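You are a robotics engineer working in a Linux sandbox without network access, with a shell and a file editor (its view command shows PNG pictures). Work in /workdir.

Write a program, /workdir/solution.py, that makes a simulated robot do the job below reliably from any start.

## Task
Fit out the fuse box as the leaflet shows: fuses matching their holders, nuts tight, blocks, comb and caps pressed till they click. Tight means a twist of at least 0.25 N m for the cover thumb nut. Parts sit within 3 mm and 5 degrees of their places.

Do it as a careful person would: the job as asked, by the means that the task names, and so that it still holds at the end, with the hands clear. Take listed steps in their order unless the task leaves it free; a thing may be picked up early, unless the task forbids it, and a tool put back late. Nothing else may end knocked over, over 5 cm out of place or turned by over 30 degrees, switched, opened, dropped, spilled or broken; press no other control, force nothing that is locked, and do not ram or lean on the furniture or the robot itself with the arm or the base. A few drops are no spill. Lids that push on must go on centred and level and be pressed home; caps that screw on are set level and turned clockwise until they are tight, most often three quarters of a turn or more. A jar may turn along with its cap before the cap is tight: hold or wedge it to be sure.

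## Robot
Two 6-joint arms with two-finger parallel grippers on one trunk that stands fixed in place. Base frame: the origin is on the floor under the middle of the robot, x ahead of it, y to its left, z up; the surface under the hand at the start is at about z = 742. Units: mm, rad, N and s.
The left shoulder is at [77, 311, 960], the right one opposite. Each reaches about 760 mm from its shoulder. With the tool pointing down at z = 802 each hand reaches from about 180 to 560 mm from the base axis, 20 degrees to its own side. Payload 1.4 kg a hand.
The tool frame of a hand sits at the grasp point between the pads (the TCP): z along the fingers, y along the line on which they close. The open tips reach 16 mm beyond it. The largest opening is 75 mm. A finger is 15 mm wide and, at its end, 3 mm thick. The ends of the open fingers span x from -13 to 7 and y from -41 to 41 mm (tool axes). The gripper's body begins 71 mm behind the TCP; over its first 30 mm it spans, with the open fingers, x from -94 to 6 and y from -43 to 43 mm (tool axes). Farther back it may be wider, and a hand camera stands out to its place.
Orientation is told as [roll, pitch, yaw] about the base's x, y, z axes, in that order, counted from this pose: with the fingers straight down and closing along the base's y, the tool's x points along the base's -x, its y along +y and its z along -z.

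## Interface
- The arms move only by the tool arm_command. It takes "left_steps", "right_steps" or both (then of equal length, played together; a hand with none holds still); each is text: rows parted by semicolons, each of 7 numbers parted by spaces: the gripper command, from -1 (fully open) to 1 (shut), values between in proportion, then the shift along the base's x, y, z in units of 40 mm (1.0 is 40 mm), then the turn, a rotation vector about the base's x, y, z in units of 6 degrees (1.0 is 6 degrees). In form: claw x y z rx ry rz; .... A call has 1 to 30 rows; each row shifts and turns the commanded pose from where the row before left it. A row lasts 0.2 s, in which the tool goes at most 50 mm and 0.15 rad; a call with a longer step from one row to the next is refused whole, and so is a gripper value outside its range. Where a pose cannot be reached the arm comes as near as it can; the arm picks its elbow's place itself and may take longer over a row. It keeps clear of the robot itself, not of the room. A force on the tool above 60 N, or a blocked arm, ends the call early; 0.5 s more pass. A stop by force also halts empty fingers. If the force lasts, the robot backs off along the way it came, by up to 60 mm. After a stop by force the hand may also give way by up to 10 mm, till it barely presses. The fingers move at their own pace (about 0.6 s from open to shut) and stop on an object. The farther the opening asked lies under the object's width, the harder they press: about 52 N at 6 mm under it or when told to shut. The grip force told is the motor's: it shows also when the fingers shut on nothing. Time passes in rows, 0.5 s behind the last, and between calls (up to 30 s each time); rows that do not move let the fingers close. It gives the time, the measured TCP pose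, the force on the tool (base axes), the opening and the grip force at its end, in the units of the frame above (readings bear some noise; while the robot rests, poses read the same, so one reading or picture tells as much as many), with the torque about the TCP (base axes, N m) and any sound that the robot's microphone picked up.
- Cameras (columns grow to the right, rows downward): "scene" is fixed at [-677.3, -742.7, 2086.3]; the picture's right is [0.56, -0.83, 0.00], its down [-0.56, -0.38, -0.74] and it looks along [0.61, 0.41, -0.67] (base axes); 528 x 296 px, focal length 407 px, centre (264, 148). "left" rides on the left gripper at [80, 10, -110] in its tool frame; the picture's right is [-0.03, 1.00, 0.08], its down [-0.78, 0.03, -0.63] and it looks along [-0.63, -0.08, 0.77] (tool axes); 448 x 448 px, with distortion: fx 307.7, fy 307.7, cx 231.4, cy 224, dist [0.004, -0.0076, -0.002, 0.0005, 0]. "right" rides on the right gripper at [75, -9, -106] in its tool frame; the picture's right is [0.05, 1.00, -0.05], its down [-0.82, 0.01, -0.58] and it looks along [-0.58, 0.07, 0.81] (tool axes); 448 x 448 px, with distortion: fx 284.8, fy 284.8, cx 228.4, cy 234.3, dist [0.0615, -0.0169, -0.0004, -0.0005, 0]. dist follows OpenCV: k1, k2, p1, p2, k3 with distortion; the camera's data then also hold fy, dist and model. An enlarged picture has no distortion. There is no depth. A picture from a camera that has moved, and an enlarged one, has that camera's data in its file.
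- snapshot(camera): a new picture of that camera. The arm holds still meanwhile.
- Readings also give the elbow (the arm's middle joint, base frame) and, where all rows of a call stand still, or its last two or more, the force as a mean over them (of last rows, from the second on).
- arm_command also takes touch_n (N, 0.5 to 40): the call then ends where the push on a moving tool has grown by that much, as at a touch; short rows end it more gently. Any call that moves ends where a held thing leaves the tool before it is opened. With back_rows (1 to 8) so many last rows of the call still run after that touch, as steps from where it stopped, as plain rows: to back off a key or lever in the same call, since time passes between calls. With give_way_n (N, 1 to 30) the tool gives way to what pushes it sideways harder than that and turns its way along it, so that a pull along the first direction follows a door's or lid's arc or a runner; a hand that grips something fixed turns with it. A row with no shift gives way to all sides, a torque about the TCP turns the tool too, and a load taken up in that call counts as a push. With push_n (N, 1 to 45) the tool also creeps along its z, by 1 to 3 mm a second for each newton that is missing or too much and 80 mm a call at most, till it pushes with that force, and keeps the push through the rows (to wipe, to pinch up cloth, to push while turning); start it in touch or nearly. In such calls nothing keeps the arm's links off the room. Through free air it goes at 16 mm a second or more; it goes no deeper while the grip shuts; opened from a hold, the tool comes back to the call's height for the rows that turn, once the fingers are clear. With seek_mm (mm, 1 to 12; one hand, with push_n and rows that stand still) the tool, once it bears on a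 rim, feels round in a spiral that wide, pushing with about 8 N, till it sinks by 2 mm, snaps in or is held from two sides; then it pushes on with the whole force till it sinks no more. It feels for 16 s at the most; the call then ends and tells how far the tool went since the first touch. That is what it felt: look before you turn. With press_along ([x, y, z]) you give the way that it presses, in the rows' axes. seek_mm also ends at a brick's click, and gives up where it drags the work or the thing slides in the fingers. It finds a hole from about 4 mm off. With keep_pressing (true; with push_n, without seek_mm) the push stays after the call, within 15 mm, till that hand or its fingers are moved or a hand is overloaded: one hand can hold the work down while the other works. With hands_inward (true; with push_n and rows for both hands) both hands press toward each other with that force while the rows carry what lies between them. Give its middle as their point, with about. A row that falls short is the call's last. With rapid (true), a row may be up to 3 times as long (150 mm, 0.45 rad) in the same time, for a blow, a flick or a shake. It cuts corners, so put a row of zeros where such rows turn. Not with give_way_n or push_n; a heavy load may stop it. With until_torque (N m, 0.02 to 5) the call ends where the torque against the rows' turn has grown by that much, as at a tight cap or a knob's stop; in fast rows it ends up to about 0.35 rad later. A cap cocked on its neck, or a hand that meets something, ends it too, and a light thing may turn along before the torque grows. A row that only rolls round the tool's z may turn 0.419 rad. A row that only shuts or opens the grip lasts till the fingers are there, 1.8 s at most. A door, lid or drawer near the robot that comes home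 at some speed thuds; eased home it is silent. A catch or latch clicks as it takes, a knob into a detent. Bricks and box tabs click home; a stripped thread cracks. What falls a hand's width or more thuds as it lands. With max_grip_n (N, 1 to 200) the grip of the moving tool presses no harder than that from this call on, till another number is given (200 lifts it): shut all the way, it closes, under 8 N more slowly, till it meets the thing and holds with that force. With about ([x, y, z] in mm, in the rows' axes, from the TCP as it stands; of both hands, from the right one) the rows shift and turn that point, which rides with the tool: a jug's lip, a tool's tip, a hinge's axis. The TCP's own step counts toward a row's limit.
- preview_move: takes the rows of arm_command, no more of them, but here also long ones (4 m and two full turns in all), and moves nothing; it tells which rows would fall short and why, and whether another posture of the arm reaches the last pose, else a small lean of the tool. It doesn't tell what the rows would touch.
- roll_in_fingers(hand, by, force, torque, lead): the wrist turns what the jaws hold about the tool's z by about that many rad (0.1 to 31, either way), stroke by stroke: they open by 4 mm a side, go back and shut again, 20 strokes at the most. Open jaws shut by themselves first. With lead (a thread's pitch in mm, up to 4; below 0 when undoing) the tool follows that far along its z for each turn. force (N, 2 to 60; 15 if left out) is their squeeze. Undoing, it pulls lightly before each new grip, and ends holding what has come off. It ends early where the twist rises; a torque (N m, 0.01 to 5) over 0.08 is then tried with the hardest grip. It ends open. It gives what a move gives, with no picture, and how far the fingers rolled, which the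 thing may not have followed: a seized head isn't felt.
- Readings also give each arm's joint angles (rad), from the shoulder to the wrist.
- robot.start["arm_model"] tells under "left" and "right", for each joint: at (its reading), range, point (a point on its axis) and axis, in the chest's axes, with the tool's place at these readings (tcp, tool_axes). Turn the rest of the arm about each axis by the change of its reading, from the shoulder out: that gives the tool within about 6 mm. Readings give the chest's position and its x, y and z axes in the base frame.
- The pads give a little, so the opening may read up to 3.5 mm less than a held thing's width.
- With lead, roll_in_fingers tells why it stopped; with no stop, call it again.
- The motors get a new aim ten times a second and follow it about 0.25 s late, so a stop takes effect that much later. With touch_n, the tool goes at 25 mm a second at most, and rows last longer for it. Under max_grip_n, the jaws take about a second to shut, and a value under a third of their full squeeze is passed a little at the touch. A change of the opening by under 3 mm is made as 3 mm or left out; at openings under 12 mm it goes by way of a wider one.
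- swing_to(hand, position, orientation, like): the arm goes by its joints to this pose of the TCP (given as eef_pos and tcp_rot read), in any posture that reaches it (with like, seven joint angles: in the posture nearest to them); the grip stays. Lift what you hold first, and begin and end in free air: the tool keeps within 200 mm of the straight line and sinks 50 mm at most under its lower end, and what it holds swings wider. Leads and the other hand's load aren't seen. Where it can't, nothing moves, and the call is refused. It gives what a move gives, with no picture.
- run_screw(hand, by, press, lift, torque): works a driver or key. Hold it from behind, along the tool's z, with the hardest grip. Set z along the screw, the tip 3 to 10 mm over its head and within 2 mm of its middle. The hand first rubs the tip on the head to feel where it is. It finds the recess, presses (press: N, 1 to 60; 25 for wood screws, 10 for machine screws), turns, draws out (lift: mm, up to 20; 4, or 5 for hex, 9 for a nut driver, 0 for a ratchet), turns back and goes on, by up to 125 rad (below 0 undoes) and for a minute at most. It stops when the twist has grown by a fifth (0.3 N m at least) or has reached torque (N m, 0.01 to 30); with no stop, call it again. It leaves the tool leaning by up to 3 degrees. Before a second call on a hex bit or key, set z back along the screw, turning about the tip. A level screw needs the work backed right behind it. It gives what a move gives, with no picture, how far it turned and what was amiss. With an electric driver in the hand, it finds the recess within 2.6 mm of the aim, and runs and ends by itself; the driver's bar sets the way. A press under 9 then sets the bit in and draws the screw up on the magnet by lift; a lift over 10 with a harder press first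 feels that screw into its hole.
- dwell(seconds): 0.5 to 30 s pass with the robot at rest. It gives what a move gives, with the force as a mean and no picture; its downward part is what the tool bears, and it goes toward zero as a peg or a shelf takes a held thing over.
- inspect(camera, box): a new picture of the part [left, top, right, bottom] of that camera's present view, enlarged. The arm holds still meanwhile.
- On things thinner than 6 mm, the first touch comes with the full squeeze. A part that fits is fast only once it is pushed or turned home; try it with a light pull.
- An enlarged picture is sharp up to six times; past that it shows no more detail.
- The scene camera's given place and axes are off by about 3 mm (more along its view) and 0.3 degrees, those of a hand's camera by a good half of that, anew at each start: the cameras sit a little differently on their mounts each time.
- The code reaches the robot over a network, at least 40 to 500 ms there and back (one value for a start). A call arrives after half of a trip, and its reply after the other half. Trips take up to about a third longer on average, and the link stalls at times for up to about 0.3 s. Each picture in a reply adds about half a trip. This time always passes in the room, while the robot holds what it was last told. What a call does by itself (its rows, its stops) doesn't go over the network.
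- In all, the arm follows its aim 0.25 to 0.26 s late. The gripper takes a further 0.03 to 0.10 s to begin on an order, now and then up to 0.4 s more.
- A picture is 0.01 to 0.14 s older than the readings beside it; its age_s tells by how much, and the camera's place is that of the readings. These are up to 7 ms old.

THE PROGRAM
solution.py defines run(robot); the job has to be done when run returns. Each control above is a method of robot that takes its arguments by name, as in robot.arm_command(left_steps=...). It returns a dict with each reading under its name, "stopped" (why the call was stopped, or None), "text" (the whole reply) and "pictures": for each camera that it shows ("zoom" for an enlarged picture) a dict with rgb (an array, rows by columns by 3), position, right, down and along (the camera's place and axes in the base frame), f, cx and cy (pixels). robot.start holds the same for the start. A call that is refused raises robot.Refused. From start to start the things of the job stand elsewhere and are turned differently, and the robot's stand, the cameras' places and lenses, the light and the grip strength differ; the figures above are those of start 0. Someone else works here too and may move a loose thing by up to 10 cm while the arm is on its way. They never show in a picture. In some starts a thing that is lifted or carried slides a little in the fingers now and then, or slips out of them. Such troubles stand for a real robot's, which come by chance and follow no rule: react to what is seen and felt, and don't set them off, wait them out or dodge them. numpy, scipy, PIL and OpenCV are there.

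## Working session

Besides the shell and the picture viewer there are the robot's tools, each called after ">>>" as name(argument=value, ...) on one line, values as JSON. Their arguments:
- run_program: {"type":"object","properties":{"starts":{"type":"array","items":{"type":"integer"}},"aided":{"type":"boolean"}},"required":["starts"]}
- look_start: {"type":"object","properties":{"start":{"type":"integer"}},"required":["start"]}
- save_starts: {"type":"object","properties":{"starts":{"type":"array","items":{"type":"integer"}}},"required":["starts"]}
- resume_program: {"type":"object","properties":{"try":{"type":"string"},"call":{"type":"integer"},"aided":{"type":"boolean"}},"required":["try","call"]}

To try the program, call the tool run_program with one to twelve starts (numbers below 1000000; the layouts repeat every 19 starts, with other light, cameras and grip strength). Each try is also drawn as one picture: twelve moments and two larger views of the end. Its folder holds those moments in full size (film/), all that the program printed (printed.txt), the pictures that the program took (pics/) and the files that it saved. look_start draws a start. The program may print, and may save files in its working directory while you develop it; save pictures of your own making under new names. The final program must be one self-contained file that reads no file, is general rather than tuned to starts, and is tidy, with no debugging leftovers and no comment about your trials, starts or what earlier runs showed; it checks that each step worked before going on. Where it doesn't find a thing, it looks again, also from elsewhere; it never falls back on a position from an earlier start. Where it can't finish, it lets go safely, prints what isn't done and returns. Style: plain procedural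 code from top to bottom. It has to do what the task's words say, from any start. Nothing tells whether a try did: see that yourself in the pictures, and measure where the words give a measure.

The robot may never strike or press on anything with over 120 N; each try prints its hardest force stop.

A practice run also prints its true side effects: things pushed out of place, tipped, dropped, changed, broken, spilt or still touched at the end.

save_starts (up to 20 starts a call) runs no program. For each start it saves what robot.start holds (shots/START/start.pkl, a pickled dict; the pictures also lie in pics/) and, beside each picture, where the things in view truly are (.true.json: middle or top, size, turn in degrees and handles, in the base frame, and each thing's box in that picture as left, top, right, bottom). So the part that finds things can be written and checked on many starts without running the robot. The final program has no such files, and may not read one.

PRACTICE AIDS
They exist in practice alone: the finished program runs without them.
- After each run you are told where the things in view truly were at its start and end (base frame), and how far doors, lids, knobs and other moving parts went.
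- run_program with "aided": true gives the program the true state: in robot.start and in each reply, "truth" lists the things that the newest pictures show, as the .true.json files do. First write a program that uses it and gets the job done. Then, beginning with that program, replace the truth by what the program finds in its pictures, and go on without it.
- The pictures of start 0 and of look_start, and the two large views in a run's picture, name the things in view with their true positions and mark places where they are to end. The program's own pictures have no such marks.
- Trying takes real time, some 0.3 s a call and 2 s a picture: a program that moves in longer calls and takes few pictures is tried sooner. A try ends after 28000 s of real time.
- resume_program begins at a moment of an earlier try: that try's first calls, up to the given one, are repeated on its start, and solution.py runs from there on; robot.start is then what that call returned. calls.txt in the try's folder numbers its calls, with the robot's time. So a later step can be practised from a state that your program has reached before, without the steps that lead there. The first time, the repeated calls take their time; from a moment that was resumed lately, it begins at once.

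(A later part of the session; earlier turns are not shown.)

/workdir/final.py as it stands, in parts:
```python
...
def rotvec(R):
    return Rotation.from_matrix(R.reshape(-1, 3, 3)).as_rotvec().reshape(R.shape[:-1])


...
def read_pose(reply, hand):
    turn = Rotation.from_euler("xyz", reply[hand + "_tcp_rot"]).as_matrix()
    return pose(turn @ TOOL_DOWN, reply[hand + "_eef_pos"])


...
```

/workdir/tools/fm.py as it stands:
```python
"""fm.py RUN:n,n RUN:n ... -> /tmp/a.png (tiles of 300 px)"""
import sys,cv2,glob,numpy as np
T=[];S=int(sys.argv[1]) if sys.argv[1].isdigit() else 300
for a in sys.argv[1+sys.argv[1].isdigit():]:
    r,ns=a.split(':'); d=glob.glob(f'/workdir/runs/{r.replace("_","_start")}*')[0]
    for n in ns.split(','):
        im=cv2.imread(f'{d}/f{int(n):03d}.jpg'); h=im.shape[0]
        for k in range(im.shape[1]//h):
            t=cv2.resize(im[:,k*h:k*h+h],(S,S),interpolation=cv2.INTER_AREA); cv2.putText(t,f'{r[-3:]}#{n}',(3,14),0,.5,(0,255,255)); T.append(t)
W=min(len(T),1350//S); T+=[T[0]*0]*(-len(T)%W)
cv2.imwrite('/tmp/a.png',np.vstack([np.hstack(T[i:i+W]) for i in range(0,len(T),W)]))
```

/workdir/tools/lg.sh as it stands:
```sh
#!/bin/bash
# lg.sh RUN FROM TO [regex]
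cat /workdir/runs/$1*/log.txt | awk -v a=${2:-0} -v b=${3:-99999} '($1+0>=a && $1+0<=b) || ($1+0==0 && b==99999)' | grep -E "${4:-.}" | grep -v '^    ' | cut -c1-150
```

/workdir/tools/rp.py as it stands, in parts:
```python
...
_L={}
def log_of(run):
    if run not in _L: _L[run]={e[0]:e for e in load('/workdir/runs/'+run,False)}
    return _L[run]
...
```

```bash
cd /workdir && tools/lg.sh 043_start236 950 1250 '.' | cut -c1-170 | head -120
```

```text
950 nut twists 4.5 [0.0 -2.0 2.0] T? 
957 nut twists 5.2 [2.0 11.0 37] T? 
964 nut LEG left .15 seat .00 23.2 [476 97] 
971 nut examine .06 [477 97 820] [-0.4 -0.5 -0.3] .00 free #120
979 nut examine .18 [555 272 754] [-1.4 -2.7 -0.0] .00 flat #121
982 nut examine .32 [434 147 749] [-5.6 3.7 -0.6] .00 free #122
985 nut examine .23 [561 267 754] [4.0 -16.1 0.1] .00 flat #123
993 nut examine .06 [178 186 749] [0.6 -1.0 0.0] .00 flat #124
996 nut examine .30 [441 152 749] [-5.1 -10.3 -0.6] .00 free #125
999 nut examine .20 [434 158 749] [-14.0 -3.3 0.0] .03 flat #126
1002 nut examine .66 [433 163 754] [1.0 1.6 -0.4] .01 free #127
1005 nut examine .07 [178 186 749] [1.5 -0.4 0.0] .01 flat #128
1008 nut examine .21 [434 158 749] [-14.1 -3.1 0.0] .03 flat #129
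1016 nut examine .07 [178 186 749] [3.5 -0.3 0.1] .01 flat #130
1019 nut examine .28 [441 152 749] [-4.3 -10.9 -0.5] .00 free #131
1022 nut examine .20 [431 157 749] [0.7 -11.4 -0.0] .00 flat #132
1025 nut examine .59 [434 162 754] [1.2 2.0 -0.5] .00 free #133
1028 nut examine .73 [436 161 754] [1.3 1.3 -0.5] .00 free #134
1031 nut examine .32 [433 158 754] [-10.1 -1.9 -0.0] .07 free #135
1039 nut examine .08 [342 57 749] [-1.1 -0.1 -0.0] .00 flat #136
1042 nut examine .08 [342 57 749] [-1.6 -0.6 0.0] .00 flat #137
1045 nut examine .11 [169 -53 749] [12.8 0.2 -0.0] .00 flat #138
1048 nut examine .00 [173 76 754] [0.9 3.5 -0.0] .00 flat #139
1056 nut examine .24 [696 -184 749] [15.1 -0.2 0.0] .02 flat #140
1059 nut examine .09 [171 74 754] [10.9 -3.3 0.0] .00 flat #141
1062 nut examine .01 [173 76 754] [-0.9 -1.2 0.0] .00 flat #142
1065 nut examine .20 [172 69 754] [13.1 4.5 -0.1] .00 flat #143
1068 nut examine .57 [458 87 828] [0.5 -3.0 -1.0] .25 free #144
1068 nut LEG left 4.8 table 17.5 23.2 [459 84] 
1073 nut examine .45 [459 84 827] [0.0 -0.2 -0.8] .34 free #145
1081 nut examine .10 [347 23.0 749] [-0.2 -1.0 0.2] .00 flat #146
1084 nut examine .18 [359 37 749] [12.2 1.3 -0.1] .00 flat #147
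1087 nut examine .12 [368 46 749] [0.8 1.6 0.1] .03 flat #148
1090 nut examine .09 [347 23.0 749] [0.1 -0.6 0.1] .00 flat #149
1093 nut examine .20 [359 37 749] [13.0 1.9 -0.1] .00 flat #150
1096 nut examine .23 [557 316 754] [4.1 0.2 0.0] .00 flat #151
1104 nut examine .12 [359 36 749] [-0.3 -0.4 0.3] .03 free #152
1107 nut examine .06 [177 181 749] [3.2 1.2 0.0] .00 flat #153
1110 nut examine .24 [278 13.4 754] [-1.3 0.6 -0.0] .00 flat #154
1113 nut examine .23 [284 21.2 754] [-0.9 -0.0 0.0] .00 flat #155
1116 nut examine .53 [434 162 754] [3.8 -0.1 -0.1] .01 free #156
1124 nut examine .21 [431 159 749] [-3.0 -14.8 -0.0] .00 flat #157
1127 nut examine .05 [166 -65 749] [-3.0 -0.5 0.0] .00 flat #158
1130 nut examine .05 [177 181 749] [-4.7 0.4 -0.0] .00 flat #159
1133 nut examine .74 [434 162 754] [1.0 2.4 -0.6] .00 free #160
1136 nut examine .31 [437 156 754] [7.0 -2.7 0.8] .00 free #161
1139 nut examine .19 [431 159 749] [-2.2 -14.1 -0.0] .00 flat #162
1142 nut examine .34 [588 250 774] [-1.6 6.0 0.1] .00 free #163
1145 nut examine .43 [463 81 825] [-2.7 0.2 1.6] .33 free #164
1148 nut examine .63 [459 83 821] [1.6 -2.1 -0.0] .49 free #165
1148 nut LEG left .20 seat 4.1 23.2 [461 81] 
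1154 nut examine .48 [461 81 820] [-0.7 3.1 0.6] .24 free #166
1162 nut examine .22 [360 39 749] [14.2 2.0 -0.0] .00 flat #167
1165 nut examine .09 [349 26.5 749] [0.2 -2.6 0.2] .00 flat #168
1168 nut examine .20 [554 270 754] [-0.6 -1.4 -0.1] .00 flat #169
1171 nut examine .20 [550 319 754] [0.3 0.1 0.0] .00 flat #170
1174 nut examine .04 [693 165 749] [-1.9 0.4 -0.1] .00 flat #171
1183 nut examine .13 [361 41 749] [0.9 -1.5 0.1] .01 flat #172
1186 nut examine .12 [353 31 749] [0.1 -1.1 0.2] .01 flat #173
1189 nut examine .06 [177 178 749] [3.2 -0.6 0.0] .00 flat #174
1192 nut examine .24 [550 319 754] [-1.2 -0.1 -0.1] .01 flat #175
1195 nut examine .20 [177 169 754] [-5.2 5.2 -1.8] .00 free #176
1198 nut examine .11 [173 170 749] [2.6 0.4 0.0] .00 flat #177
1206 nut examine .23 [432 158 749] [-3.5 -14.0 -0.1] .00 flat #178
1209 nut examine .07 [177 178 749] [1.3 0.1 0.0] .00 flat #179
1212 nut examine .23 [441 151 749] [-18.1 0.9 -0.0] .02 flat #180
1215 nut examine .73 [435 161 754] [1.4 2.3 -0.6] .00 free #181
1218 nut examine .20 [436 156 754] [3.7 -1.5 1.0] .00 free #182
1221 nut examine .24 [432 158 749] [-2.1 -14.2 -0.0] .00 flat #183
1224 nut examine .42 [463 81 824] [-2.7 -0.1 0.9] .25 free #184
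1227 nut examine .62 [460 83 821] [1.1 -1.8 -0.3] .47 free #185
1227 nut LEG left .15 seat 2.7 23.2 [461 82] 
1232 nut examine .66 [461 82 820] [-1.6 -1.9 0.6] .56 free #186
1239 nut closed 22.5 23.2 [0.0 0.3 -0.1 0.3 0.6 1.5] 
1241 nut in hand .80 [-0.1 -1.0 0.1 -1.0 0.2 -0.3] #187
1246 nut measure .05 [0.6 0.7 0.3 1.2] .53 [0.2 -2.0 -0.1 -0.2 0.2 0.5] #188
1246  TROUBLE the box is not where it was @ fit_part deliver mount measure 
```

```bash
cd /workdir && ls runs/043_start236*/ | head; cat tools/rp.py | head -60; sed -n '955,967p' runs/043_start236*/calls.txt | cut -c1-200
```

```text
calls.txt
ck1073.pkl
ck1154.pkl
ck199.pkl
ck203.pkl
ck225.pkl
ck247.pkl
ck269.pkl
ck311.pkl
ck339.pkl
from sv import *
import lib,glob
class Stub:
    class Refused(Exception): pass
    def __init__(s,L): s.L=L; s.n=0
    def inspect(s,**kw):
        s.n+=1; assert s.L[s.n][1]=='inspect',(s.n,s.L[s.n][1])
        return {'pictures':{'zoom':decode(dict(s.L[s.n][3]['pictures']['zoom']))}}
_L={}
def log_of(run):
    if run not in _L: _L[run]={e[0]:e for e in load('/workdir/runs/'+run,False)}
    return _L[run]
def world_at(run,n):
    """checkpoint before call n, with the arms as they were read last at or before call n; next picture is call n+1"""
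    c=max(k for k in (int(f.split('ck')[-1][:-4]) for f in glob.glob(f'/workdir/runs/{run}/ck*.pkl')) if k<=n)
    w=pickle.load(open(f'/workdir/runs/{run}/ck{c}.pkl','rb')); w.robot=Stub(log_of(run)); upgrade(w); goto(w,n); return w
def goto(w,n):
    L=w.robot.L; w.robot.n=n
    while 'left_eef_pos' not in L[n][3]: n-=1
    o=LOG[0]; LOG[0]=open(os.devnull,'w'); take_in(w,L[n][3]); LOG[0]=o
def view_at(w,n):
    goto(w,n-1); return picture(w,w.arms[HANDS.index(w.robot.L[n][2]['camera'])])
def truth_at(L,n):
    while 'truth' not in L[n][3]: n-=1
    t=L[n][3]['truth']; return t['things'] if isinstance(t,dict) else t
def thing(w,kind,colour=None): return [t for t in w.things if t.kind==kind and (colour is None or t.colour==colour)][0]
955 1566.0 s arm_command
956 1569.5 s arm_command
957 1572.7 s arm_command
958 1574.1 s arm_command
959 1575.5 s arm_command
960 1580.5 s arm_command
961 1581.5 s arm_command
962 1582.5 s arm_command
963 1583.5 s arm_command
964 1584.9 s arm_command
965 1586.7 s arm_command
966 1588.3 s arm_command
967 1589.3 s arm_command
```

```bash
cd /workdir && cat > tools/calls.py <<'EOF'
"""calls.py RUN FROM TO : readings per call"""
import sys,glob
sys.path.insert(0,'/workdir/tools')
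from rp import *
run=glob.glob('/workdir/runs/'+sys.argv[1]+'*')[0].split('/')[-1]; L=log_of(run)
np.set_printoptions(precision=1,suppress=True,linewidth=200)
for n in range(int(sys.argv[2]),int(sys.argv[3])+1):
    if n not in L: continue
    e=L[n]; r=e[3]
    if e[1]=='inspect': print(n,'pic',e[2]['camera']); continue
    hs=[h for h in HANDS if h+'_steps' in e[2]] or HANDS
    for h in hs:
        rows=e[2].get(h+'_steps','')
        print(n,h[0],len(rows.split(';')),np.array(r[h+'_eef_pos']),np.array(r[h+'_tcp_rot'])/DEG,'F',np.array(r[h+'_contact_force']),'tz',r[h+'_ft_torque'][2],'gap',r[h+'_finger_gap'],'STOP' if r['stopped'] else '', np.round(r[h+'_joint angles'],2).tolist() if len(sys.argv)>4 else '')
EOF
python3 tools/calls.py 043_start236 951 971; python3 tools/calls.py 043_start236 859 864 j
```

```text
951 l 4 [474.4  93.3 832. ] [   0.5   -0.1 -138.7] F [-0.9  0.6 -2.5] tz -0.01 gap 22.5  
952 l 2 [474.9  93.  832.1] [   0.7   -0.1 -138.7] F [ 0.8 -0.8 -1.1] tz 0.01 gap 34.4  
953 l 30 [470.9  92.1 831.3] [-0.9 -0.7 78.1] F [ 4.5 -1.7  0.2] tz -0.01 gap 34.4  
954 l 1 [471.6  93.7 830.9] [-1.  -0.7 85.9] F [ 2.5 -1.3 -1.6] tz -0.05 gap 34.4  
955 l 2 [471.7  93.7 830.3] [-1.  -0.8 86.1] F [ 0.8 -1.6  1.2] tz -0.03 gap 22.3  
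956 l 13 [472.   95.7 828.9] [-0.3 -1.1 12.2] F [-3.9  2.   7.1] tz 0.11 gap 22.3  
957 l 12 [460.   83.  829.9] [ -1.6  -0.9 -60.9] F [-1.  -6.3 11.3] tz 0.37 gap 22.3  
958 l 3 [460.7  83.7 831.7] [ -1.7  -1.  -61.8] F [-7.  -2.7  0.1] tz 0.49 gap 22.3  
959 l 2 [465.   88.  833.3] [ -1.3  -1.1 -63.6] F [ 4.1 -4.7  2.6] tz 0.04 gap 34.4  
960 l 21 [469.4  94.7 831.4] [-0.7 -1.3 85.6] F [ 2.2 -0.8  0.8] tz -0.04 gap 34.2  
961 l 1 [469.7  95.8 831. ] [-0.6 -1.3 85.8] F [-0.6 -0.6  0. ] tz -0.01 gap 34.2  
962 l 1 [469.9  95.9 830.8] [ 0.1 -1.2 85.6] F [-4.1  1.4 -0.5] tz 0.04 gap 34.2  
963 l 1 [470.2  96.1 831.1] [ 0.1 -1.2 85.7] F [-2.5  1.2  0.4] tz -0.03 gap 34.2  
964 l 2 [471.7  93.2 832.5] [-0.1  0.  85.6] F [-1.8  0.8 -0.7] tz -0.03 gap 0.0  
965 r 3 [ 171.  -602.2 1064.6] [  0.1 -25.4 -68.7] F [ 0.  -0.7  1. ] tz -0.01 gap 39.5  
966 l 4 [470.9 100.1 867.7] [-1.5 -1.3 71.5] F [-0.3  0.4 -0.2] tz 0.01 gap 58.0  
967 l 1 [470.5  98.8 867.3] [-1.5 -1.3 71.4] F [0.  0.5 0. ] tz -0.01 gap 58.0  
968 l 1 [474.8  95.  876.1] [-2.4 -0.3 70.7] F [-1.   1.5  1. ] tz 0.01 gap 58.0  
969 l 1 [475.4  94.5 873.9] [-2.5 -0.3 70.7] F [ 0.3 -0.8  1. ] tz 0.03 gap 58.0  
970 l 1 [473.2  94.7 869.9] [-1.9 -0.3 70.7] F [0.5 0.3 1.4] tz -0.02 gap 58.0  
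971 pic left
859 r 2 [470.1 102.4 843.6] [ -0.1 -27.1  43.6] F [-5.3 -4.2  2.9] tz -0.05 gap 22.5  [0.78, 1.07, 0.0, 0.77, 0.82, 1.58, 0.02]
860 r 3 [469.8 103.2 844.1] [ -0.1 -27.3  43.6] F [1.7 2.7 4. ] tz 0.01 gap 22.5  [0.78, 1.07, 0.0, 0.78, 0.82, 1.58, 0.02]
861 r 5 [469.4 102.9 843. ] [ -0.1 -27.1  43.6] F [-4.8 -2.7  4.2] tz -0.01 gap 22.5  [0.78, 1.07, 0.0, 0.77, 0.82, 1.58, 0.02]
862 l 18 [ 176.7  595.6 1090.2] [ -0.1 -25.5  68.9] F [0.9 0.9 0.9] tz 0.01 gap 74.8  [-1.19, 0.01, 0.0, 1.38, 1.3, 1.57, 0.01]
863 r 2 [468.8 103.7 844.4] [ -0.2 -27.2  43.7] F [ 0.3  0.1 -0.3] tz -0.02 gap 31.5  [0.78, 1.07, 0.0, 0.77, 0.83, 1.58, 0.02]
864 l 1 [ 176.7  595.6 1090.2] [ -0.1 -25.5  68.9] F [1.3 0.5 1.5] tz 0.03 gap 74.8  [-1.19, 0.01, 0.0, 1.38, 1.3, 1.57, 0.01]
864 r 1 [468.8 103.7 844.4] [ -0.2 -27.2  43.7] F [ 0.2 -0.3  0.3] tz -0.01 gap 31.5  [0.78, 1.07, 0.0, 0.77, 0.83, 1.58, 0.02]
```

```bash
cd /workdir && python3 tools/fm.py 400 043_236:119,120,165,188
```

```text
(no output)
```

View /tmp/a.png

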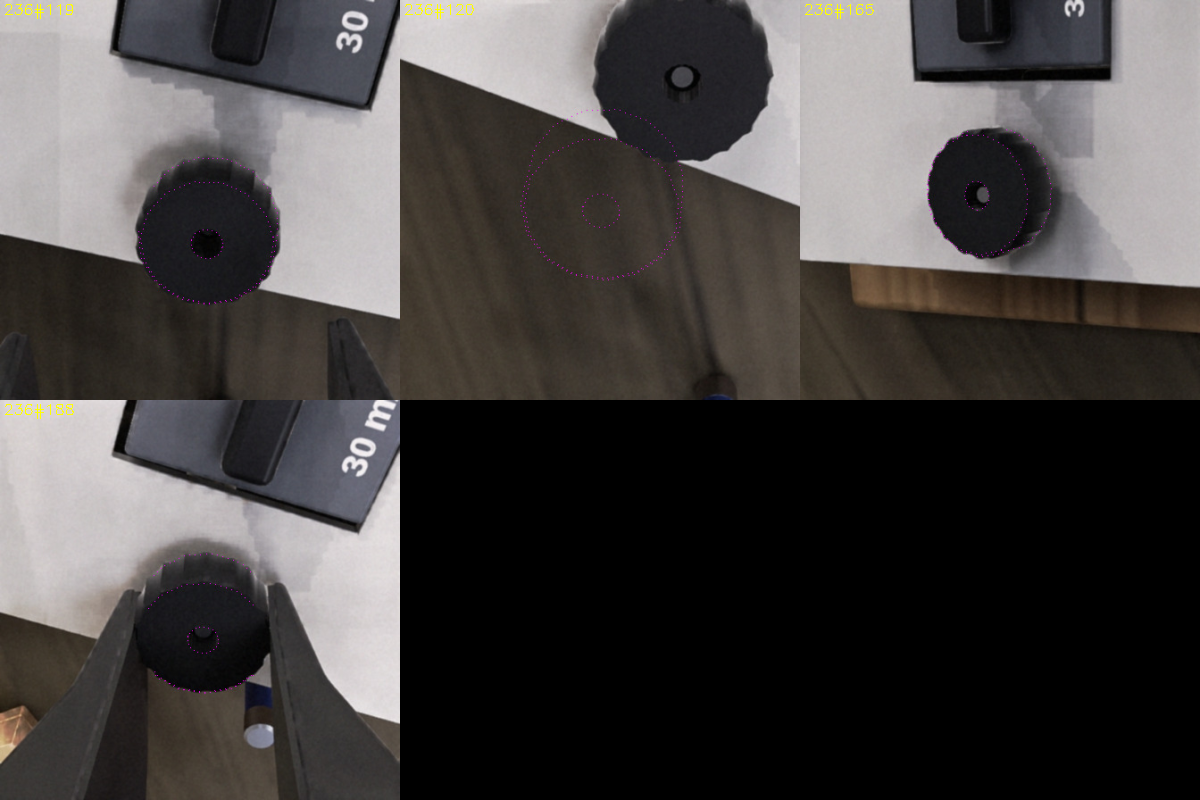

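```bash
cd /workdir && python3 tools/calls.py 043_start229 927 934 j; python3 tools/calls.py 043_start232 1014 1020 j;  python3 tools/calls.py 043_start245 1432 1438 j; python3 - <<'EOF'
import sys,glob
sys.path.insert(0,'/workdir/tools')
from rp import *
L=log_of(glob.glob('/workdir/runs/043_start236*')[0].split('/')[-1])
print(L[863][2]); print(L[863][3]['text'][:700])
for n in range(300,1000):
    e=L[n]
    if e[1]=='arm_command' and 'right_steps' in e[2] and e[3]['right_eef_pos'][1]<-580 and e[3]['right_eef_pos'][0]<200: print(n,e[3]['right_eef_pos'],e[3]['right_tcp_rot'])
EOF
```

```text
927 r 3 [443.8 173.8 849.2] [  0.4 -37.3  45.6] F [1.2 0.2 4. ] tz 0.01 gap 25.5  [0.9, 1.04, 0.0, 0.86, 0.58, 1.63, 0.08]
928 r 5 [443.4 173.3 848.7] [  0.5 -37.1  45.6] F [-1.9 -3.9  3. ] tz 0.01 gap 25.5  [0.9, 1.04, 0.0, 0.87, 0.58, 1.62, 0.08]
929 l 21 [ 179.1  592.2 1079.5] [ -0.4 -24.6  68.1] F [ 0.2 -0.4 -0.9] tz 0.02 gap 75.0  [-1.19, 0.0, 0.0, 1.43, 1.28, 1.57, 0.0]
930 r 2 [443.5 173.8 849.1] [  0.5 -37.3  45.5] F [-1.  -0.6  0.4] tz -0.04 gap 34.5  [0.9, 1.04, 0.0, 0.87, 0.58, 1.62, 0.08]
931 l 1 [ 179.1  592.2 1079.5] [ -0.4 -24.6  68.1] F [0.1 0.5 0.5] tz -0.01 gap 75.0  [-1.19, 0.0, 0.0, 1.43, 1.28, 1.57, 0.0]
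931 r 1 [443.5 173.8 849.1] [  0.5 -37.3  45.5] F [-0.7 -0.5  0.3] tz -0.02 gap 34.5  [0.9, 1.04, 0.0, 0.87, 0.58, 1.62, 0.08]
932 l 1 [ 179.1  592.2 1079.5] [ -0.4 -24.6  68.1] F [0.4 0.  0. ] tz 0.01 gap 75.0  [-1.19, 0.0, 0.0, 1.43, 1.28, 1.57, 0.0]
932 r 1 [443.5 173.8 849.1] [  0.5 -37.3  45.5] F [-0.5  0.2  0.4] tz -0.01 gap 34.5  [0.9, 1.04, 0.0, 0.87, 0.58, 1.62, 0.08]
933 l 1 [ 179.1  592.2 1079.5] [ -0.4 -24.6  68.1] F [ 0.  -0.6 -1. ] tz 0.04 gap 75.0  [-1.19, 0.0, 0.0, 1.43, 1.28, 1.57, 0.0]
933 r 1 [443.5 173.8 849.1] [  0.5 -37.3  45.5] F [0.1 0.4 0.3] tz -0.01 gap 34.5  [0.9, 1.04, 0.0, 0.87, 0.58, 1.62, 0.08]
934 r 1 [443.5 173.8 849.1] [  0.5 -37.3  45.5] F [-0.3 -1.4  0.6] tz 0.03 gap 34.5  [0.9, 1.04, 0.0, 0.87, 0.58, 1.62, 0.08]
1014 r 4 [469.7  70.3 839.6] [  2.  -28.8  47.2] F [0.3 1.2 3.9] tz -0.03 gap 22.7  [0.72, 0.91, 0.0, 1.1, 0.64, 1.48, -0.09]
1015 l 19 [ 177.8  594.7 1091.4] [ -0.5 -25.5  69.1] F [0.7 1.1 0.9] tz 0.0 gap 74.8  [-1.19, 0.01, 0.0, 1.38, 1.31, 1.57, 0.01]
1016 r 2 [469.7  70.7 839.8] [  2.  -29.   47.1] F [ 0.6  0.8 -0.2] tz 0.04 gap 31.6  [0.72, 0.91, 0.0, 1.1, 0.63, 1.48, -0.09]
1017 l 1 [ 177.8  594.7 1091.3] [ -0.5 -25.5  69.1] F [1.1 1.1 1.1] tz 0.01 gap 74.8  [-1.19, 0.01, 0.0, 1.38, 1.31, 1.57, 0.01]
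1017 r 1 [469.7  70.7 839.8] [  2.  -29.   47.1] F [ 1.2  0.8 -1.2] tz 0.03 gap 31.6  [0.72, 0.91, 0.0, 1.1, 0.63, 1.48, -0.09]
1018 l 1 [ 177.8  594.7 1091.3] [ -0.5 -25.5  69.1] F [1.3 0.4 0.4] tz 0.0 gap 74.8  [-1.19, 0.01, 0.0, 1.38, 1.31, 1.57, 0.01]
1018 r 1 [469.7  70.7 839.8] [  2.  -29.   47.1] F [0.8 1.9 0.4] tz 0.0 gap 31.6  [0.72, 0.91, 0.0, 1.1, 0.63, 1.48, -0.09]
1019 l 1 [ 177.8  594.7 1091.3] [ -0.5 -25.5  69.1] F [0.6 0.6 0.9] tz 0.02 gap 74.8  [-1.19, 0.01, 0.0, 1.38, 1.31, 1.57, 0.01]
1019 r 1 [469.7  70.7 839.8] [  2.  -29.   47.1] F [ 1.4  1.1 -0.1] tz -0.01 gap 31.6  [0.72, 0.91, 0.0, 1.1, 0.63, 1.48, -0.09]
1020 r 1 [469.7  70.7 839.8] [  2.  -29.   47.1] F [0.6 0.2 0.6] tz 0.0 gap 31.6  [0.72, 0.91, 0.0, 1.1, 0.63, 1.48, -0.09]
1432 l 3 [460.2  -3.3 831.4] [ 0.1 -7.5 64.9] F [-1.9 -0.3 14.5] tz 0.52 gap 22.0  [0.61, 1.04, 0.0, 0.83, 1.29, 1.7, 1.74]
1433 l 6 [462.   -2.2 834.5] [-0.1 -7.2 64.2] F [-8.5  4.1 -0.3] tz 0.52 gap 22.0  [0.6, 1.04, 0.0, 0.82, 1.29, 1.7, 1.72]
1434 l 2 [461.6  -2.9 834.8] [-0.1 -7.1 64.3] F [ 1.9 -1.1  0.3] tz 0.01 gap 34.0  [0.6, 1.04, 0.0, 0.82, 1.3, 1.69, 1.72]
1435 l 1 [461.6  -2.9 834.8] [-0.1 -7.1 64.3] F [ 1.2 -1.6  0.1] tz 0.02 gap 34.0  [0.6, 1.04, 0.0, 0.82, 1.3, 1.69, 1.72]
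1435 r 1 [ 174.8 -593.7 1089.5] [ -0.3 -25.3 -68.5] F [ 1.2 -0.8  0.6] tz -0.07 gap 31.2  [-1.2, 0.01, 0.0, 1.39, 1.3, 1.58, 0.0]
1436 l 1 [461.6  -2.9 834.8] [-0.1 -7.1 64.3] F [ 0.7 -1.1  0.8] tz 0.0 gap 34.0  [0.6, 1.04, 0.0, 0.82, 1.3, 1.69, 1.72]
1436 r 1 [ 174.8 -593.7 1089.5] [ -0.3 -25.3 -68.5] F [ 0.8 -1.4  0.9] tz 0.02 gap 31.2  [-1.2, 0.01, 0.0, 1.39, 1.3, 1.58, 0.0]
1437 l 1 [461.6  -2.9 834.8] [-0.1 -7.1 64.3] F [ 0.9 -1.8  0.1] tz 0.01 gap 34.0  [0.6, 1.04, 0.0, 0.82, 1.3, 1.69, 1.72]
1437 r 1 [ 174.8 -593.7 1089.5] [ -0.3 -25.3 -68.5] F [ 1.  -1.1  0.6] tz -0.03 gap 31.2  [-1.2, 0.01, 0.0, 1.39, 1.3, 1.58, 0.0]
1438 l 1 [461.6  -2.9 834.8] [-0.1 -7.1 64.3] F [ 1.6 -1.1  1. ] tz 0.02 gap 34.0  [0.6, 1.04, 0.0, 0.82, 1.3, 1.69, 1.72]
{'right_steps': '0.16000 0.00000 0.00000 0.00000 0.00000 0.00000 0.00000;0.16000 0.00000 0.00000 0.00000 0.00000 0.00000 0.00000'}
time: 1339.2
left_eef_pos: [176.7, 595.6, 1090.2]
left_tcp_rot: [-0.002, -0.445, 1.203]
left_contact_force: [0.9, 0.7, 0.4]
left_mean force: [0.69, 1.05, 0.69]
left_ft_torque: [-0.01, -0.03, 0.02]
left_finger_gap: 74.8
left_grasp_force: 0.1
left_joint angles: [-1.194, 0.012, 0.0, 1.382, 1.302, 1.573, 0.007]
left_elbow: [69.0, 321.8, 1224.0]
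right_eef_pos: [468.8, 103.7, 844.4]
right_tcp_rot: [-0.004, -0.475, 0.762]
right_contact_force: [0.3, 0.1, -0.3]
right_mean force: [0.69, 0.55, -0.31]
right_ft_torque: [0.02, 0.02, -0.02]
right_finger_gap: 31.5
right_grasp_force: 0.0
right_joint angles: [0.78, 1.073, 0.0, 0.768, 0.826, 1.583, 0.016]
right_elbow: [239.1, -122.8, 1086.0]
right hand out of 
401 [173.3, -591.1, 1088.5] [-0.002, -0.438, -1.201]
452 [174.7, -592.4, 1085.4] [0.003, -0.435, -1.202]
486 [174.6, -592.5, 1085.7] [-0.002, -0.438, -1.185]
545 [168.3, -597.7, 1074.8] [0.023, -0.414, -1.199]
613 [167.8, -594.5, 1073.5] [0.028, -0.405, -1.204]
692 [168.5, -597.9, 1073.7] [0.026, -0.407, -1.208]
727 [169.5, -595.1, 1074.3] [0.028, -0.408, -1.203]
750 [169.8, -597.3, 1073.7] [0.019, -0.405, -1.194]
871 [171.3, -602.1, 1064.6] [0.002, -0.443, -1.199]
874 [171.3, -602.1, 1064.6] [0.002, -0.443, -1.199]
875 [171.3, -602.1, 1064.6] [0.002, -0.443, -1.199]
878 [171.0, -602.3, 1064.6] [0.002, -0.443, -1.199]
882 [171.0, -602.3, 1064.6] [0.002, -0.443, -1.199]
965 [171.0, -602.2, 1064.6] [0.002, -0.443, -1.199]
972 [170.9, -602.2, 1064.6] [0.002, -0.443, -1.199]
977 [171.0, -602.2, 1064.6] [0.002, -0.443, -1.199]
980 [170.9, -602.2, 1064.6] [0.002, -0.443, -1.199]
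983 [170.9, -602.2, 1064.6] [0.002, -0.443, -1.199]
986 [170.9, -602.2, 1064.6] [0.002, -0.443, -1.199]
991 [170.9, -602.2, 1064.6] [0.002, -0.443, -1.199]
994 [170.9, -602.2, 1064.6] [0.002, -0.443, -1.199]
997 [170.9, -602.2, 1064.6] [0.002, -0.443, -1.199]
```

```bash
cd /workdir && for d in runs/04[1-3]_*; do grep -h 'nut twists\|nut DONE\|nut stroke' $d/log.txt | awk -v d=$d '/stroke/{s=$5} /twists/{l2=l; l=$0} /DONE/{print substr(d,6,12), s, "|", l2, "|", l}' | sed 's/nut twists//g; s/T?//g; s/\.0//g' | cut -c1-200; done
```

```text
041_start213 225 | 905  5.6 [6 4 24]   | 914  6.2 [2 32 47]  
041_start213 232.5 | 1047  5.8 [7 6 36]   | 1058  6.5 [6 31 36 45 56]  
041_start214 232.5 | 1460  6.5 [1 5 19]   | 1470  7.1 [1 22 33 38 43 54]  
041_start214 225 | 1606  6.2 [-2 -1 26]   | 1615  6.9 [6 44 51]  
042_start246 232.5 | 872  5.2 [3 9 40] T[-0.5 -0.3 1]0  | 881  5.8 [-2 44 68] T[-0.5 -0.3 1]0 
042_start246 247.5 | 1038  5.5 [1 5 33] T[-0.5 0.3 1]0  | 1049  6.2 [14 27 26 45 41 59] T[-0.5 0.3 1]0 
043_start229 247.5 | 1029  5.5 [9 4 31]   | 1039  6.2 [7 27 35 49]  
043_start229 232.5 | 1231  5.8 [12 16 31]   | 1238  6.5 [-1 55]  
043_start230 240 | 851  7.3 [7 17 19] T[-0.6 -0.6 1.2]0  | 861  8 [1 32 19 26 50] T[-0.6 -0.6 1.2]0 
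043_start230 232.5 | 1033  7.1 [10 13 24] T[0.6 1.5 1.2]0  | 1046  7.7 [-3 36 44 33 11 27 29 31] T[0.5 0.5 1.2]0 
043_start231 232.5 | 1011  5.2 [5 12 35] T[0.4 0.4 0.6]0  | 1019  5.8 [-8 44 62] T[0.5 1.4 0.6]0 
043_start231 225 | 1155  5.6 [4 12 50] T[-0.5 -0.3 0.6]0  | 1163  6.2 [7 51] T[-0.5 -0.3 0.6]0 
043_start232 225 | 1123  5.6 [4 5 23]   | 1134  6.2 [3 32 45 43 48]  
043_start232 240 | 1360  6 [7 11 22]   | 1369  6.7 [0 26 36 41 56]  
043_start233 232.5 | 1058  6.5 [6 17 18]   | 1072  7.1 [3 21 39 40 36 21 27 42]  
043_start233 240 | 1235  6.7 [17 16 30]   | 1245  7.3 [3 35 34 19 35 51]  
043_start240 232.5 | 928  5.8 [5 7 21]   | 939  6.5 [-1 23 27 38 43 53]  
043_start240 240 | 1069  5.3 [6 5 20]   | 1082  6 [4 20 27 45 29 23 33 48]  
043_start245 232.5 | 1423  7.1 [3 4 41] T[-0.1 1.2 1.6]0  | 1432  7.7 [10 45 52] T[-0.1 1.2 1.6]0 
043_start245 247.5 | 1586  6.9 [5 6 44] T[0.4 -1.5 1.6]0  | 1595  7.6 [-3 43 46 55] T[0.4 -1.5 1.6]0 
```

```bash
cd /workdir && python3 tools/calls.py 043_start236 535 545; cat > /tmp/s.py <<'EOF'
import sys,glob
sys.path.insert(0,'/workdir/tools')
from rp import *
np.set_printoptions(precision=1,suppress=True,linewidth=200)
for d in sorted(glob.glob('/workdir/runs/043_*')):
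    run=d.split('/')[-1]; L=log_of(run); rp_=sys.modules['rp']; 
    cmd={h:read_pose(L[0][3],h) for h in HANDS}; pend={}; last={}
    for n in sorted(L):
        e=L[n]
        if e[1]!='arm_command': continue
        for h in HANDS:
            if h+'_steps' not in e[2]: continue
            for row in e[2][h+'_steps'].split(';'):
                v=np.array(row.split(),float); T=cmd[h].copy(); T[:3,3]+=40*v[1:4]; T[:3,:3]=Rotation.from_rotvec(v[4:]*6*DEG).as_matrix()@T[:3,:3]; cmd[h]=T
            r=e[3]
            if r['stopped']:
                cmd[h]=read_pose(r,h); pend[h]=(n,r['stopped'][:70][30:])
            elif 'out of reach' in r['text']: pend[h]=(n,'reach')
            elif abs(r[h+'_eef_pos'][1])>570 and r[h+'_eef_pos'][0]<210 and r[h+'_eef_pos'][2]>1030:
                M=read_pose(r,h); off=np.r_[rotvec(M[:3,:3]@cmd[h][:3,:3].T)/DEG,M[:3,3]-cmd[h][:3,3]]
                if h in pend: print(run[9:12],h,pend.pop(h),'before',last.get(h),'after',off)
                last[h]=off
    rp_._L.clear()
EOF
python3 /tmp/s.py
```

```text
535 r 7 [440.5  14.  815.6] [ -0.7 -25.6  73.3] F [-0.6  0.5 22.4] tz 0.0 gap 41.2  
536 r 6 [438.5  13.5 808.9] [ -0.1 -25.   73.2] F [-1.6 -0.9 28. ] tz 0.04 gap 41.2  
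537 r 4 [444.9  18.6 819.3] [ -1.6 -26.7  73.8] F [-0.7 -2.7  7.9] tz 0.01 gap 41.2 STOP 
538 l 1 [ 175.8  596.4 1091.4] [  0.2 -25.7  68.6] F [0.6 0.7 0.5] tz 0.02 gap 75.0  
538 r 1 [445.   18.6 819.4] [ -1.6 -26.7  73.9] F [-1.2 -3.1  6.3] tz 0.01 gap 41.2  
539 l 1 [ 175.8  596.4 1091.4] [  0.2 -25.7  68.6] F [-0.7 -0.3  0.5] tz -0.04 gap 75.0  
539 r 1 [445.   18.6 819.4] [ -1.6 -26.7  73.9] F [-1.3 -2.5  6.3] tz -0.01 gap 41.2  
540 l 1 [ 175.8  596.4 1091.4] [  0.2 -25.7  68.6] F [-1.7 -0.8  0.5] tz 0.03 gap 75.0  
540 r 1 [445.   18.6 819.4] [ -1.6 -26.7  73.9] F [-1.6 -2.   6.8] tz -0.02 gap 41.2  
541 r 1 [445.   18.6 819.4] [ -1.6 -26.7  73.9] F [-2.4 -2.3  4.9] tz 0.01 gap 41.2  
542 r 1 [445.   18.6 819.4] [ -1.6 -26.7  73.9] F [-1.6 -1.7  5.3] tz -0.02 gap 41.2  
543 r 2 [445.8  17.7 820.2] [ -1.7 -26.8  73.8] F [ 0.  -0.2 -0.4] tz 0.03 gap 49.1  
544 r 4 [440.8  13.7 852.2] [ -1.9 -26.6  73.9] F [1.1 1.7 0.2] tz 0.0 gap 49.1  
545 r 24 [ 168.3 -597.7 1074.8] [  1.3 -23.7 -68.7] F [ 0.5 -1.9  1.2] tz 0.0 gap 49.1  
228 left (233, 'the held thing left the tool; the comman') before [ 0.2  0.1 -0.3  1.8  1.3 -2.7] after [-0.3  0.1  0.2  2.3  0.9 -0.5]
229 right (636, ' the held thing left the tool; the comma') before [ 0.1  0.   0.5  0.7  2.  -3. ] after [ 0.6 -0.1 -0.1 -0.6 -0.4 -3.2]
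229 right (930, 'reach') before [ 0.6 -0.2 -0.   3.2 -1.  -3.4] after [-2.8 -1.4 -0.4  3.2 -1.7 -1.2]
232 left (370, ' the held thing left the tool; the comma') before [-0.6 -0.6  0.1  1.   0.1 -2.8] after [ 0.2  0.2 -0.5  2.1  0.1  0.3]
232 right (1016, 'reach') before [ 0.8  0.   0.5 -3.1 -5.9 -1.2] after [-2.4 -0.9  0.9  1.5 -5.7 -4.2]
233 right (503, ' the held thing left the tool; the comma') before [-0.1 -0.2  0.   0.3  0.1 -0.4] after [ 0.2 -0.2  0.3  1.1 -0.4 -1.8]
234 left (1094, ' the held thing left the tool; the comma') before [ 0.2  0.2 -0.3 -0.   2.  -0. ] after [-0.1  0.4 -0.   0.2  1.7 -2.7]
236 right (537, ' the force on the tool passed its limit ') before [ 0.2  0.2  0.8  0.8  0.3 -3.1] after [  1.9  -0.5   0.7  -5.4  -4.9 -13.9]
236 right (863, 'reach') before [  2.3  -0.2   0.9  -3.9  -4.5 -15. ] after [ -0.8  -1.5   0.7  -5.   -5.6 -12.6]
240 left (482, ' the held thing left the tool; the comma') before [ 0.  -0.5  0.1  2.3  1.7 -0.4] after [-0.2 -0.1 -0.5  2.3  1.2 -2.2]
245 right (405, ' the held thing left the tool; the comma') before [ 0.2 -0.   0.1  1.7  0.4 -1.8] after [ 0.1  0.1  0.5  1.2 -0.3 -1.4]
245 right (776, ' the held thing left the tool; the comma') before [ 0.3  0.3 -0.2  0.4 -0.9 -3. ] after [ 0.2  0.2  0.   1.2 -0.2 -2.2]
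245 right (1216, ' the held thing left the tool; the comma') before [ 0.2 -0.   0.5  1.  -0.2 -1.9] after [-0.4  0.4  0.3  2.  -1.8  0.9]
245 left (1434, 'reach') before [-0.6 -0.1 -0.9  7.9  2.6 -5.4] after [-0.9 -0.   2.5  8.9  3.7 -3.1]
245 left (2083, 'the force on the tool passed its limit a') before [-1.1 -0.5  1.8 10.5  4.5 -5.1] after [ 0.7  0.3 -0.2  2.6  0.1 -3.8]
```

```bash
cd /workdir && tools/lg.sh 043_start234 1040 1520 'LEG|SEAT|DONE|MISS|off|lowered|TROU|closed|again|measure|found|>>|twists|stroke|hand' | cut -c1-150 | head -70
```

```text
1042 yhold measure .76 [-0.1 0.6 -1.9 -0.1] .78 [0.1 -0.1 -0.2 0.1 0.0 0.1] #194
1048 yhold measure .72 .44 [-0.4 -8.6 3.2 -1.7] [-0.4 0.4 1.5 -0.6] .50 [-0.1 -0.6 0.2 -0.5 -0.2 0.8] #195
1048 yhold off [-0.1 -0.8 0.3 12.8 -1.3 26.5] (1, 1.0) T? 
1057 yhold measure .77 .52 [0.4 2.5 -0.6 0.1] [-0.0 8.8 -1.6 -0.7] .60 [0.0 1.1 -0.2 -0.7 -0.0 -0.5] #196
1057 yhold off [0.3 0.1 -0.6 -0.5 1.7 21.6] (4, 4.3) T? 
1065 yhold measure .77 .53 [0.1 0.1 -0.7 -0.1] [-0.5 6.1 -0.9 -0.6] .62 [0.0 -0.0 0.1 0.0 0.0 0.1] #197
1065 yhold off [-0.0 -0.0 -0.0 -0.9 0.5 21.7] (4, 0.5) T? 
1074 yhold lowered [2.1 -1.7 5.2] [0.6 -2.2 2.5] 
1079  >> heard: snap 
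1082 yhold DONE T? 
1082 comb LEG left 8.9 table 10.0 5.9 [416 396] 
1091 comb closed 4.8 5.9 [0.0 0.1 -0.2 1.3 0.4 0.0] 
1093 comb in hand .84 [-1.7 2.3 0.7 -1.0 -0.4 -2.2] #199
1094  >> stopped in row 23 (left hand): the held thing left the tool; the commanded pose is now the measured one 
1095  TROUBLE stopped in row 23 (left hand): the held thing left the tool; the commanded pose is now the measured one @ fit_part deliver put_down come
1102 box found .80 [-0.3 6.5 -2.9 0.1] #200
1119 comb LEG right 5.5 hand 30.0 5.9 [298 -93] 
1132 comb closed 4.5 5.9 [-0.2 0.2 0.0 2.0 0.7 0.3] 
1134 comb in hand .79 [-0.1 0.0 -0.1 0.0 0.3 0.4] #203
1136 comb in hand .78 [0.3 -0.1 -0.4 0.0 0.2 -0.4] #204
1139 comb offered .58 [0.4 0.1 0.3 -0.2 -0.4 0.1] #205
1143 comb closed 9.0 9.6 [-0.1 0.0 -0.1 0.4 -0.5 0.2] 
1147 comb in hand .69 [-0.5 -0.8 0.4 4.4 -0.8 -0.2] #206
1151 comb measure .84 [0.0 -1.0 3.3 0.1] .66 [-3.8 -0.7 -0.3 -0.1 -1.2 0.8] #207
1158 comb measure .80 .74 [-0.4 1.9 -1.7 -0.8] [0.0 0.4 -1.0 -2.2] .66 [3.5 0.6 0.1 -0.8 0.9 1.2] #208
1158 comb off [3.5 0.6 0.6 -4.8 2.0 19.3] (1, 1.3) T? 
1163 comb measure .81 .77 [-0.1 -0.1 -0.3 -1.0] [-0.0 0.0 0.6 -2.1] .73 [-0.4 -0.4 -0.1 -0.0 -0.3 0.4] #209
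1163 comb off [-0.2 -0.0 -0.4 1.8 -1.2 12.6] (1, 0.7) T? 
1169 comb measure .81 .76 [-0.2 0.9 0.4 -0.5] [0.0 0.0 0.2 -2.1] .65 [-0.5 -0.1 0.3 0.5 0.0 -0.8] #210
1169 comb off [-0.7 -0.1 0.4 -0.7 -0.9 9.0] (2, 0.7) T? 
1176 comb lowered [-0.2 -0.6 1.5] [-3.7 2.2 1.5] 
1183  >> heard: snap 
1186 comb DONE T? 
1186 cove LEG right .29 seat 10.0 14.8 [571 -225] 
1197 cove closed 15.2 14.8 [-0.1 -0.0 -0.2 0.2 0.7 1.0] 
1199 cove in hand .86 [0.5 0.2 0.0 -0.1 -0.2 -0.0] #212
1203 cove measure .83 [0.3 -2.2 -2.1 -1.3] .80 [-0.0 0.1 0.0 -0.1 -0.0 -0.1] #213
1209 cove measure .78 .60 [-0.6 0.0 1.8 -1.2] [-0.6 -7.0 -0.4 -5.2] .76 [0.2 -0.1 -0.4 -0.6 0.5 -0.9] #214
1209 cove off [0.4 -0.1 -0.1 -0.6 -0.6 25.0] (1, 1.7) T? 
1214 cove measure .78 .65 [-0.2 6.6 2.3 -1.4] [0.1 -0.2 -0.2 -5.2] .78 [-0.0 -0.2 -0.1 0.2 0.1 -0.1] #215
1214 cove off [0.1 -0.2 0.3 -0.4 -0.6 20.5] (1, 0.8) T? 
1219 cove lowered [-1.2 -0.3 1.0] [-1.2 -0.5 0.2] 
1224 cove measure .85 [-0.4 8.5 2.7 1.1] .91 [0.2 0.5 0.0 6.3 2.8 1.3] #216
1224 cove SEATED? .91 [0.1 0.6 0.4 -2.1 0.2 0.1] 
1224 cove DONE T? 
1224 nut LEG right 2.7 table 45.0 24.5 [680 -105] 
1236 nut closed 23.2 24.5 [0.2 0.1 -0.0 -2.2 0.5 0.1] 
1238 nut in hand .94 [0.0 0.0 0.0 1.2 -0.3 -3.4] #218
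1241 nut in hand .75 [-0.1 0.7 0.2 0.4 -0.0 -0.8] #219
1248 nut LEG left .11 seat .00 24.5 [293 -3.7] 
1257 nut closed 23.5 24.5 [0.2 0.1 0.1 0.2 -0.5 1.1] 
1259 nut in hand .71 [0.1 1.3 -0.6 1.0 -0.3 -1.1] #222
1262 nut measure .56 [0.3 -2.1 0.4 0.9] .73 [0.1 0.1 -0.1 -0.5 0.1 -0.6] #223
1268 nut measure .56 .73 [-0.0 0.6 -0.7 0.7] [0.6 -2.2 -1.2 -0.6] .74 [-0.8 -0.7 -0.6 1.5 -0.3 1.9] #224
1268 nut off [-0.8 -0.9 -0.5 1.7 0.6 26.3] (0, 2.0) T? 
1273 nut measure .56 .72 [-0.6 2.0 0.5 0.5] [-0.2 -0.3 -0.1 -0.4] .73 [0.2 -0.1 -0.4 0.1 0.1 0.1] #225
1273 nut off [0.2 -0.1 -0.2 0.4 -0.1 17.7] (1, 0.5) T? 
1285 nut lowered [0.7 -0.6 4.6] [-2.6 1.4 3.8] 
1290 nut measure .43 [-0.6 2.3 1.0 2.0] .66 [0.3 1.5 0.4 -3.9 -3.2 2.2] #226
1290 nut SEATED? .66 [0.3 1.3 1.0 -3.1 -0.4 3.0] 
1293 nut measure .59 [0.4 -0.9 -3.2 1.7] .80 [-1.4 -0.2 -0.4 -1.0 -0.3 1.8] #227
1293 nut SEATED? .80 [-1.5 0.1 -0.9 0.4 -3.9 2.1] 
1296 nut measure .77 [0.1 -2.1 1.6 2.1] .90 [-0.9 1.1 0.2 -0.7 -2.7 2.4] #228
1296 nut SEATED? .90 [-1.2 1.5 0.0 -2.7 -2.0 2.1] 
1296  TROUBLE the nut is not on its seat @ fit_part deliver mount secure check_seat 
1303 box found .72 [-0.4 2.9 -0.2 -0.1] #229
1306 nut measure .71 [-0.1 -2.1 0.8 -0.1] .75 [1.0 -2.3 0.6 0.6 1.2 0.4] #230
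1306 nut SEATED? .75 [0.7 -2.5 0.7 2.4 0.6 2.6] 
1306 nut stroke left 240.0 .00 
1309 nut measure .67 [0.3 1.8 0.0 1.5] .49 [0.3 0.9 0.1 -0.0 -0.7 0.6] #231
```

```bash
cd /workdir && tools/lg.sh 043_start234 1309 1520 'LEG|SEAT|DONE|MISS|off|lowered|TROU|closed|again|measure|found|>>|twists|stroke|hand' | cut -c1-150 | head -40; python3 tools/fm.py 300 043_234:226,227,228,230,231,232
```

```text
1309 nut measure .67 [0.3 1.8 0.0 1.5] .49 [0.3 0.9 0.1 -0.0 -0.7 0.6] #231
1315 nut twists .00 [4.0 4.0 12.0] T? 
1323 nut twists .67 [3.0 5.0 1.0] T? 
1332 nut twists 1.3 [7.0 -1.0 3.0] T? 
1342 nut twists 2.0 [3.0 0.0 0.0] T? 
1350 nut twists 2.7 [3.0 5.0 2.0] T? 
1358 nut twists 3.3 [4.0 0.0 2.0] T? 
1366 nut twists 4.0 [5.0 0.0 1.0] T? 
1375 nut twists 4.7 [-2.0 0.0 7.0] T? 
1381  >> stopped in row 11 (left hand): the held thing left the tool; the commanded pose is now the measured one 
1382 nut LEG left .14 seat .00 24.5 [446 118] 
1477 nut LEG left 4.9 table 3.9 24.5 [444 117] 
1487 nut closed 23.5 24.5 [0.1 -0.1 -0.0 -0.4 0.7 1.1] 
1489 nut in hand .65 [0.0 2.5 0.7 -1.2 -0.6 -1.0] #268
1492 nut in hand .71 [-0.6 35 -3.3 -4.7 -0.5 1.0] #269
1495  >> stopped in row 5 (left hand): the force on the tool passed its limit at 63 N (the readings are from after the stop); the commanded pose is no
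1496  TROUBLE stopped in row 5 (left hand): the force on the tool passed its limit at 63 N (the readings are from after the stop); the commanded pose 
1501 nut in hand .62 [0.2 -21.6 -1.1 1.7 0.8 0.0] #270
1504  >> stopped in row 3 (left hand): the force on the tool passed its limit at 61 N (the readings are from after the stop); the commanded pose is no
1510 nut in hand .65 [-0.1 2.7 -6.5 -1.5 0.1 -1.6] #271
1511  >> stopped in row 9 (left hand): the force on the tool passed its limit at 63 N (the readings are from after the stop); the commanded pose is no
1514 box found .10 [-9.2 -123 55 -0.0] #272
1516 box found .08 [9.3 -123 51 -0.0] #273
1518 box found .12 [17.2 -120 26.9 0.0] #274
1518  TROUBLE not found: box @ do_job persist find_box 
```

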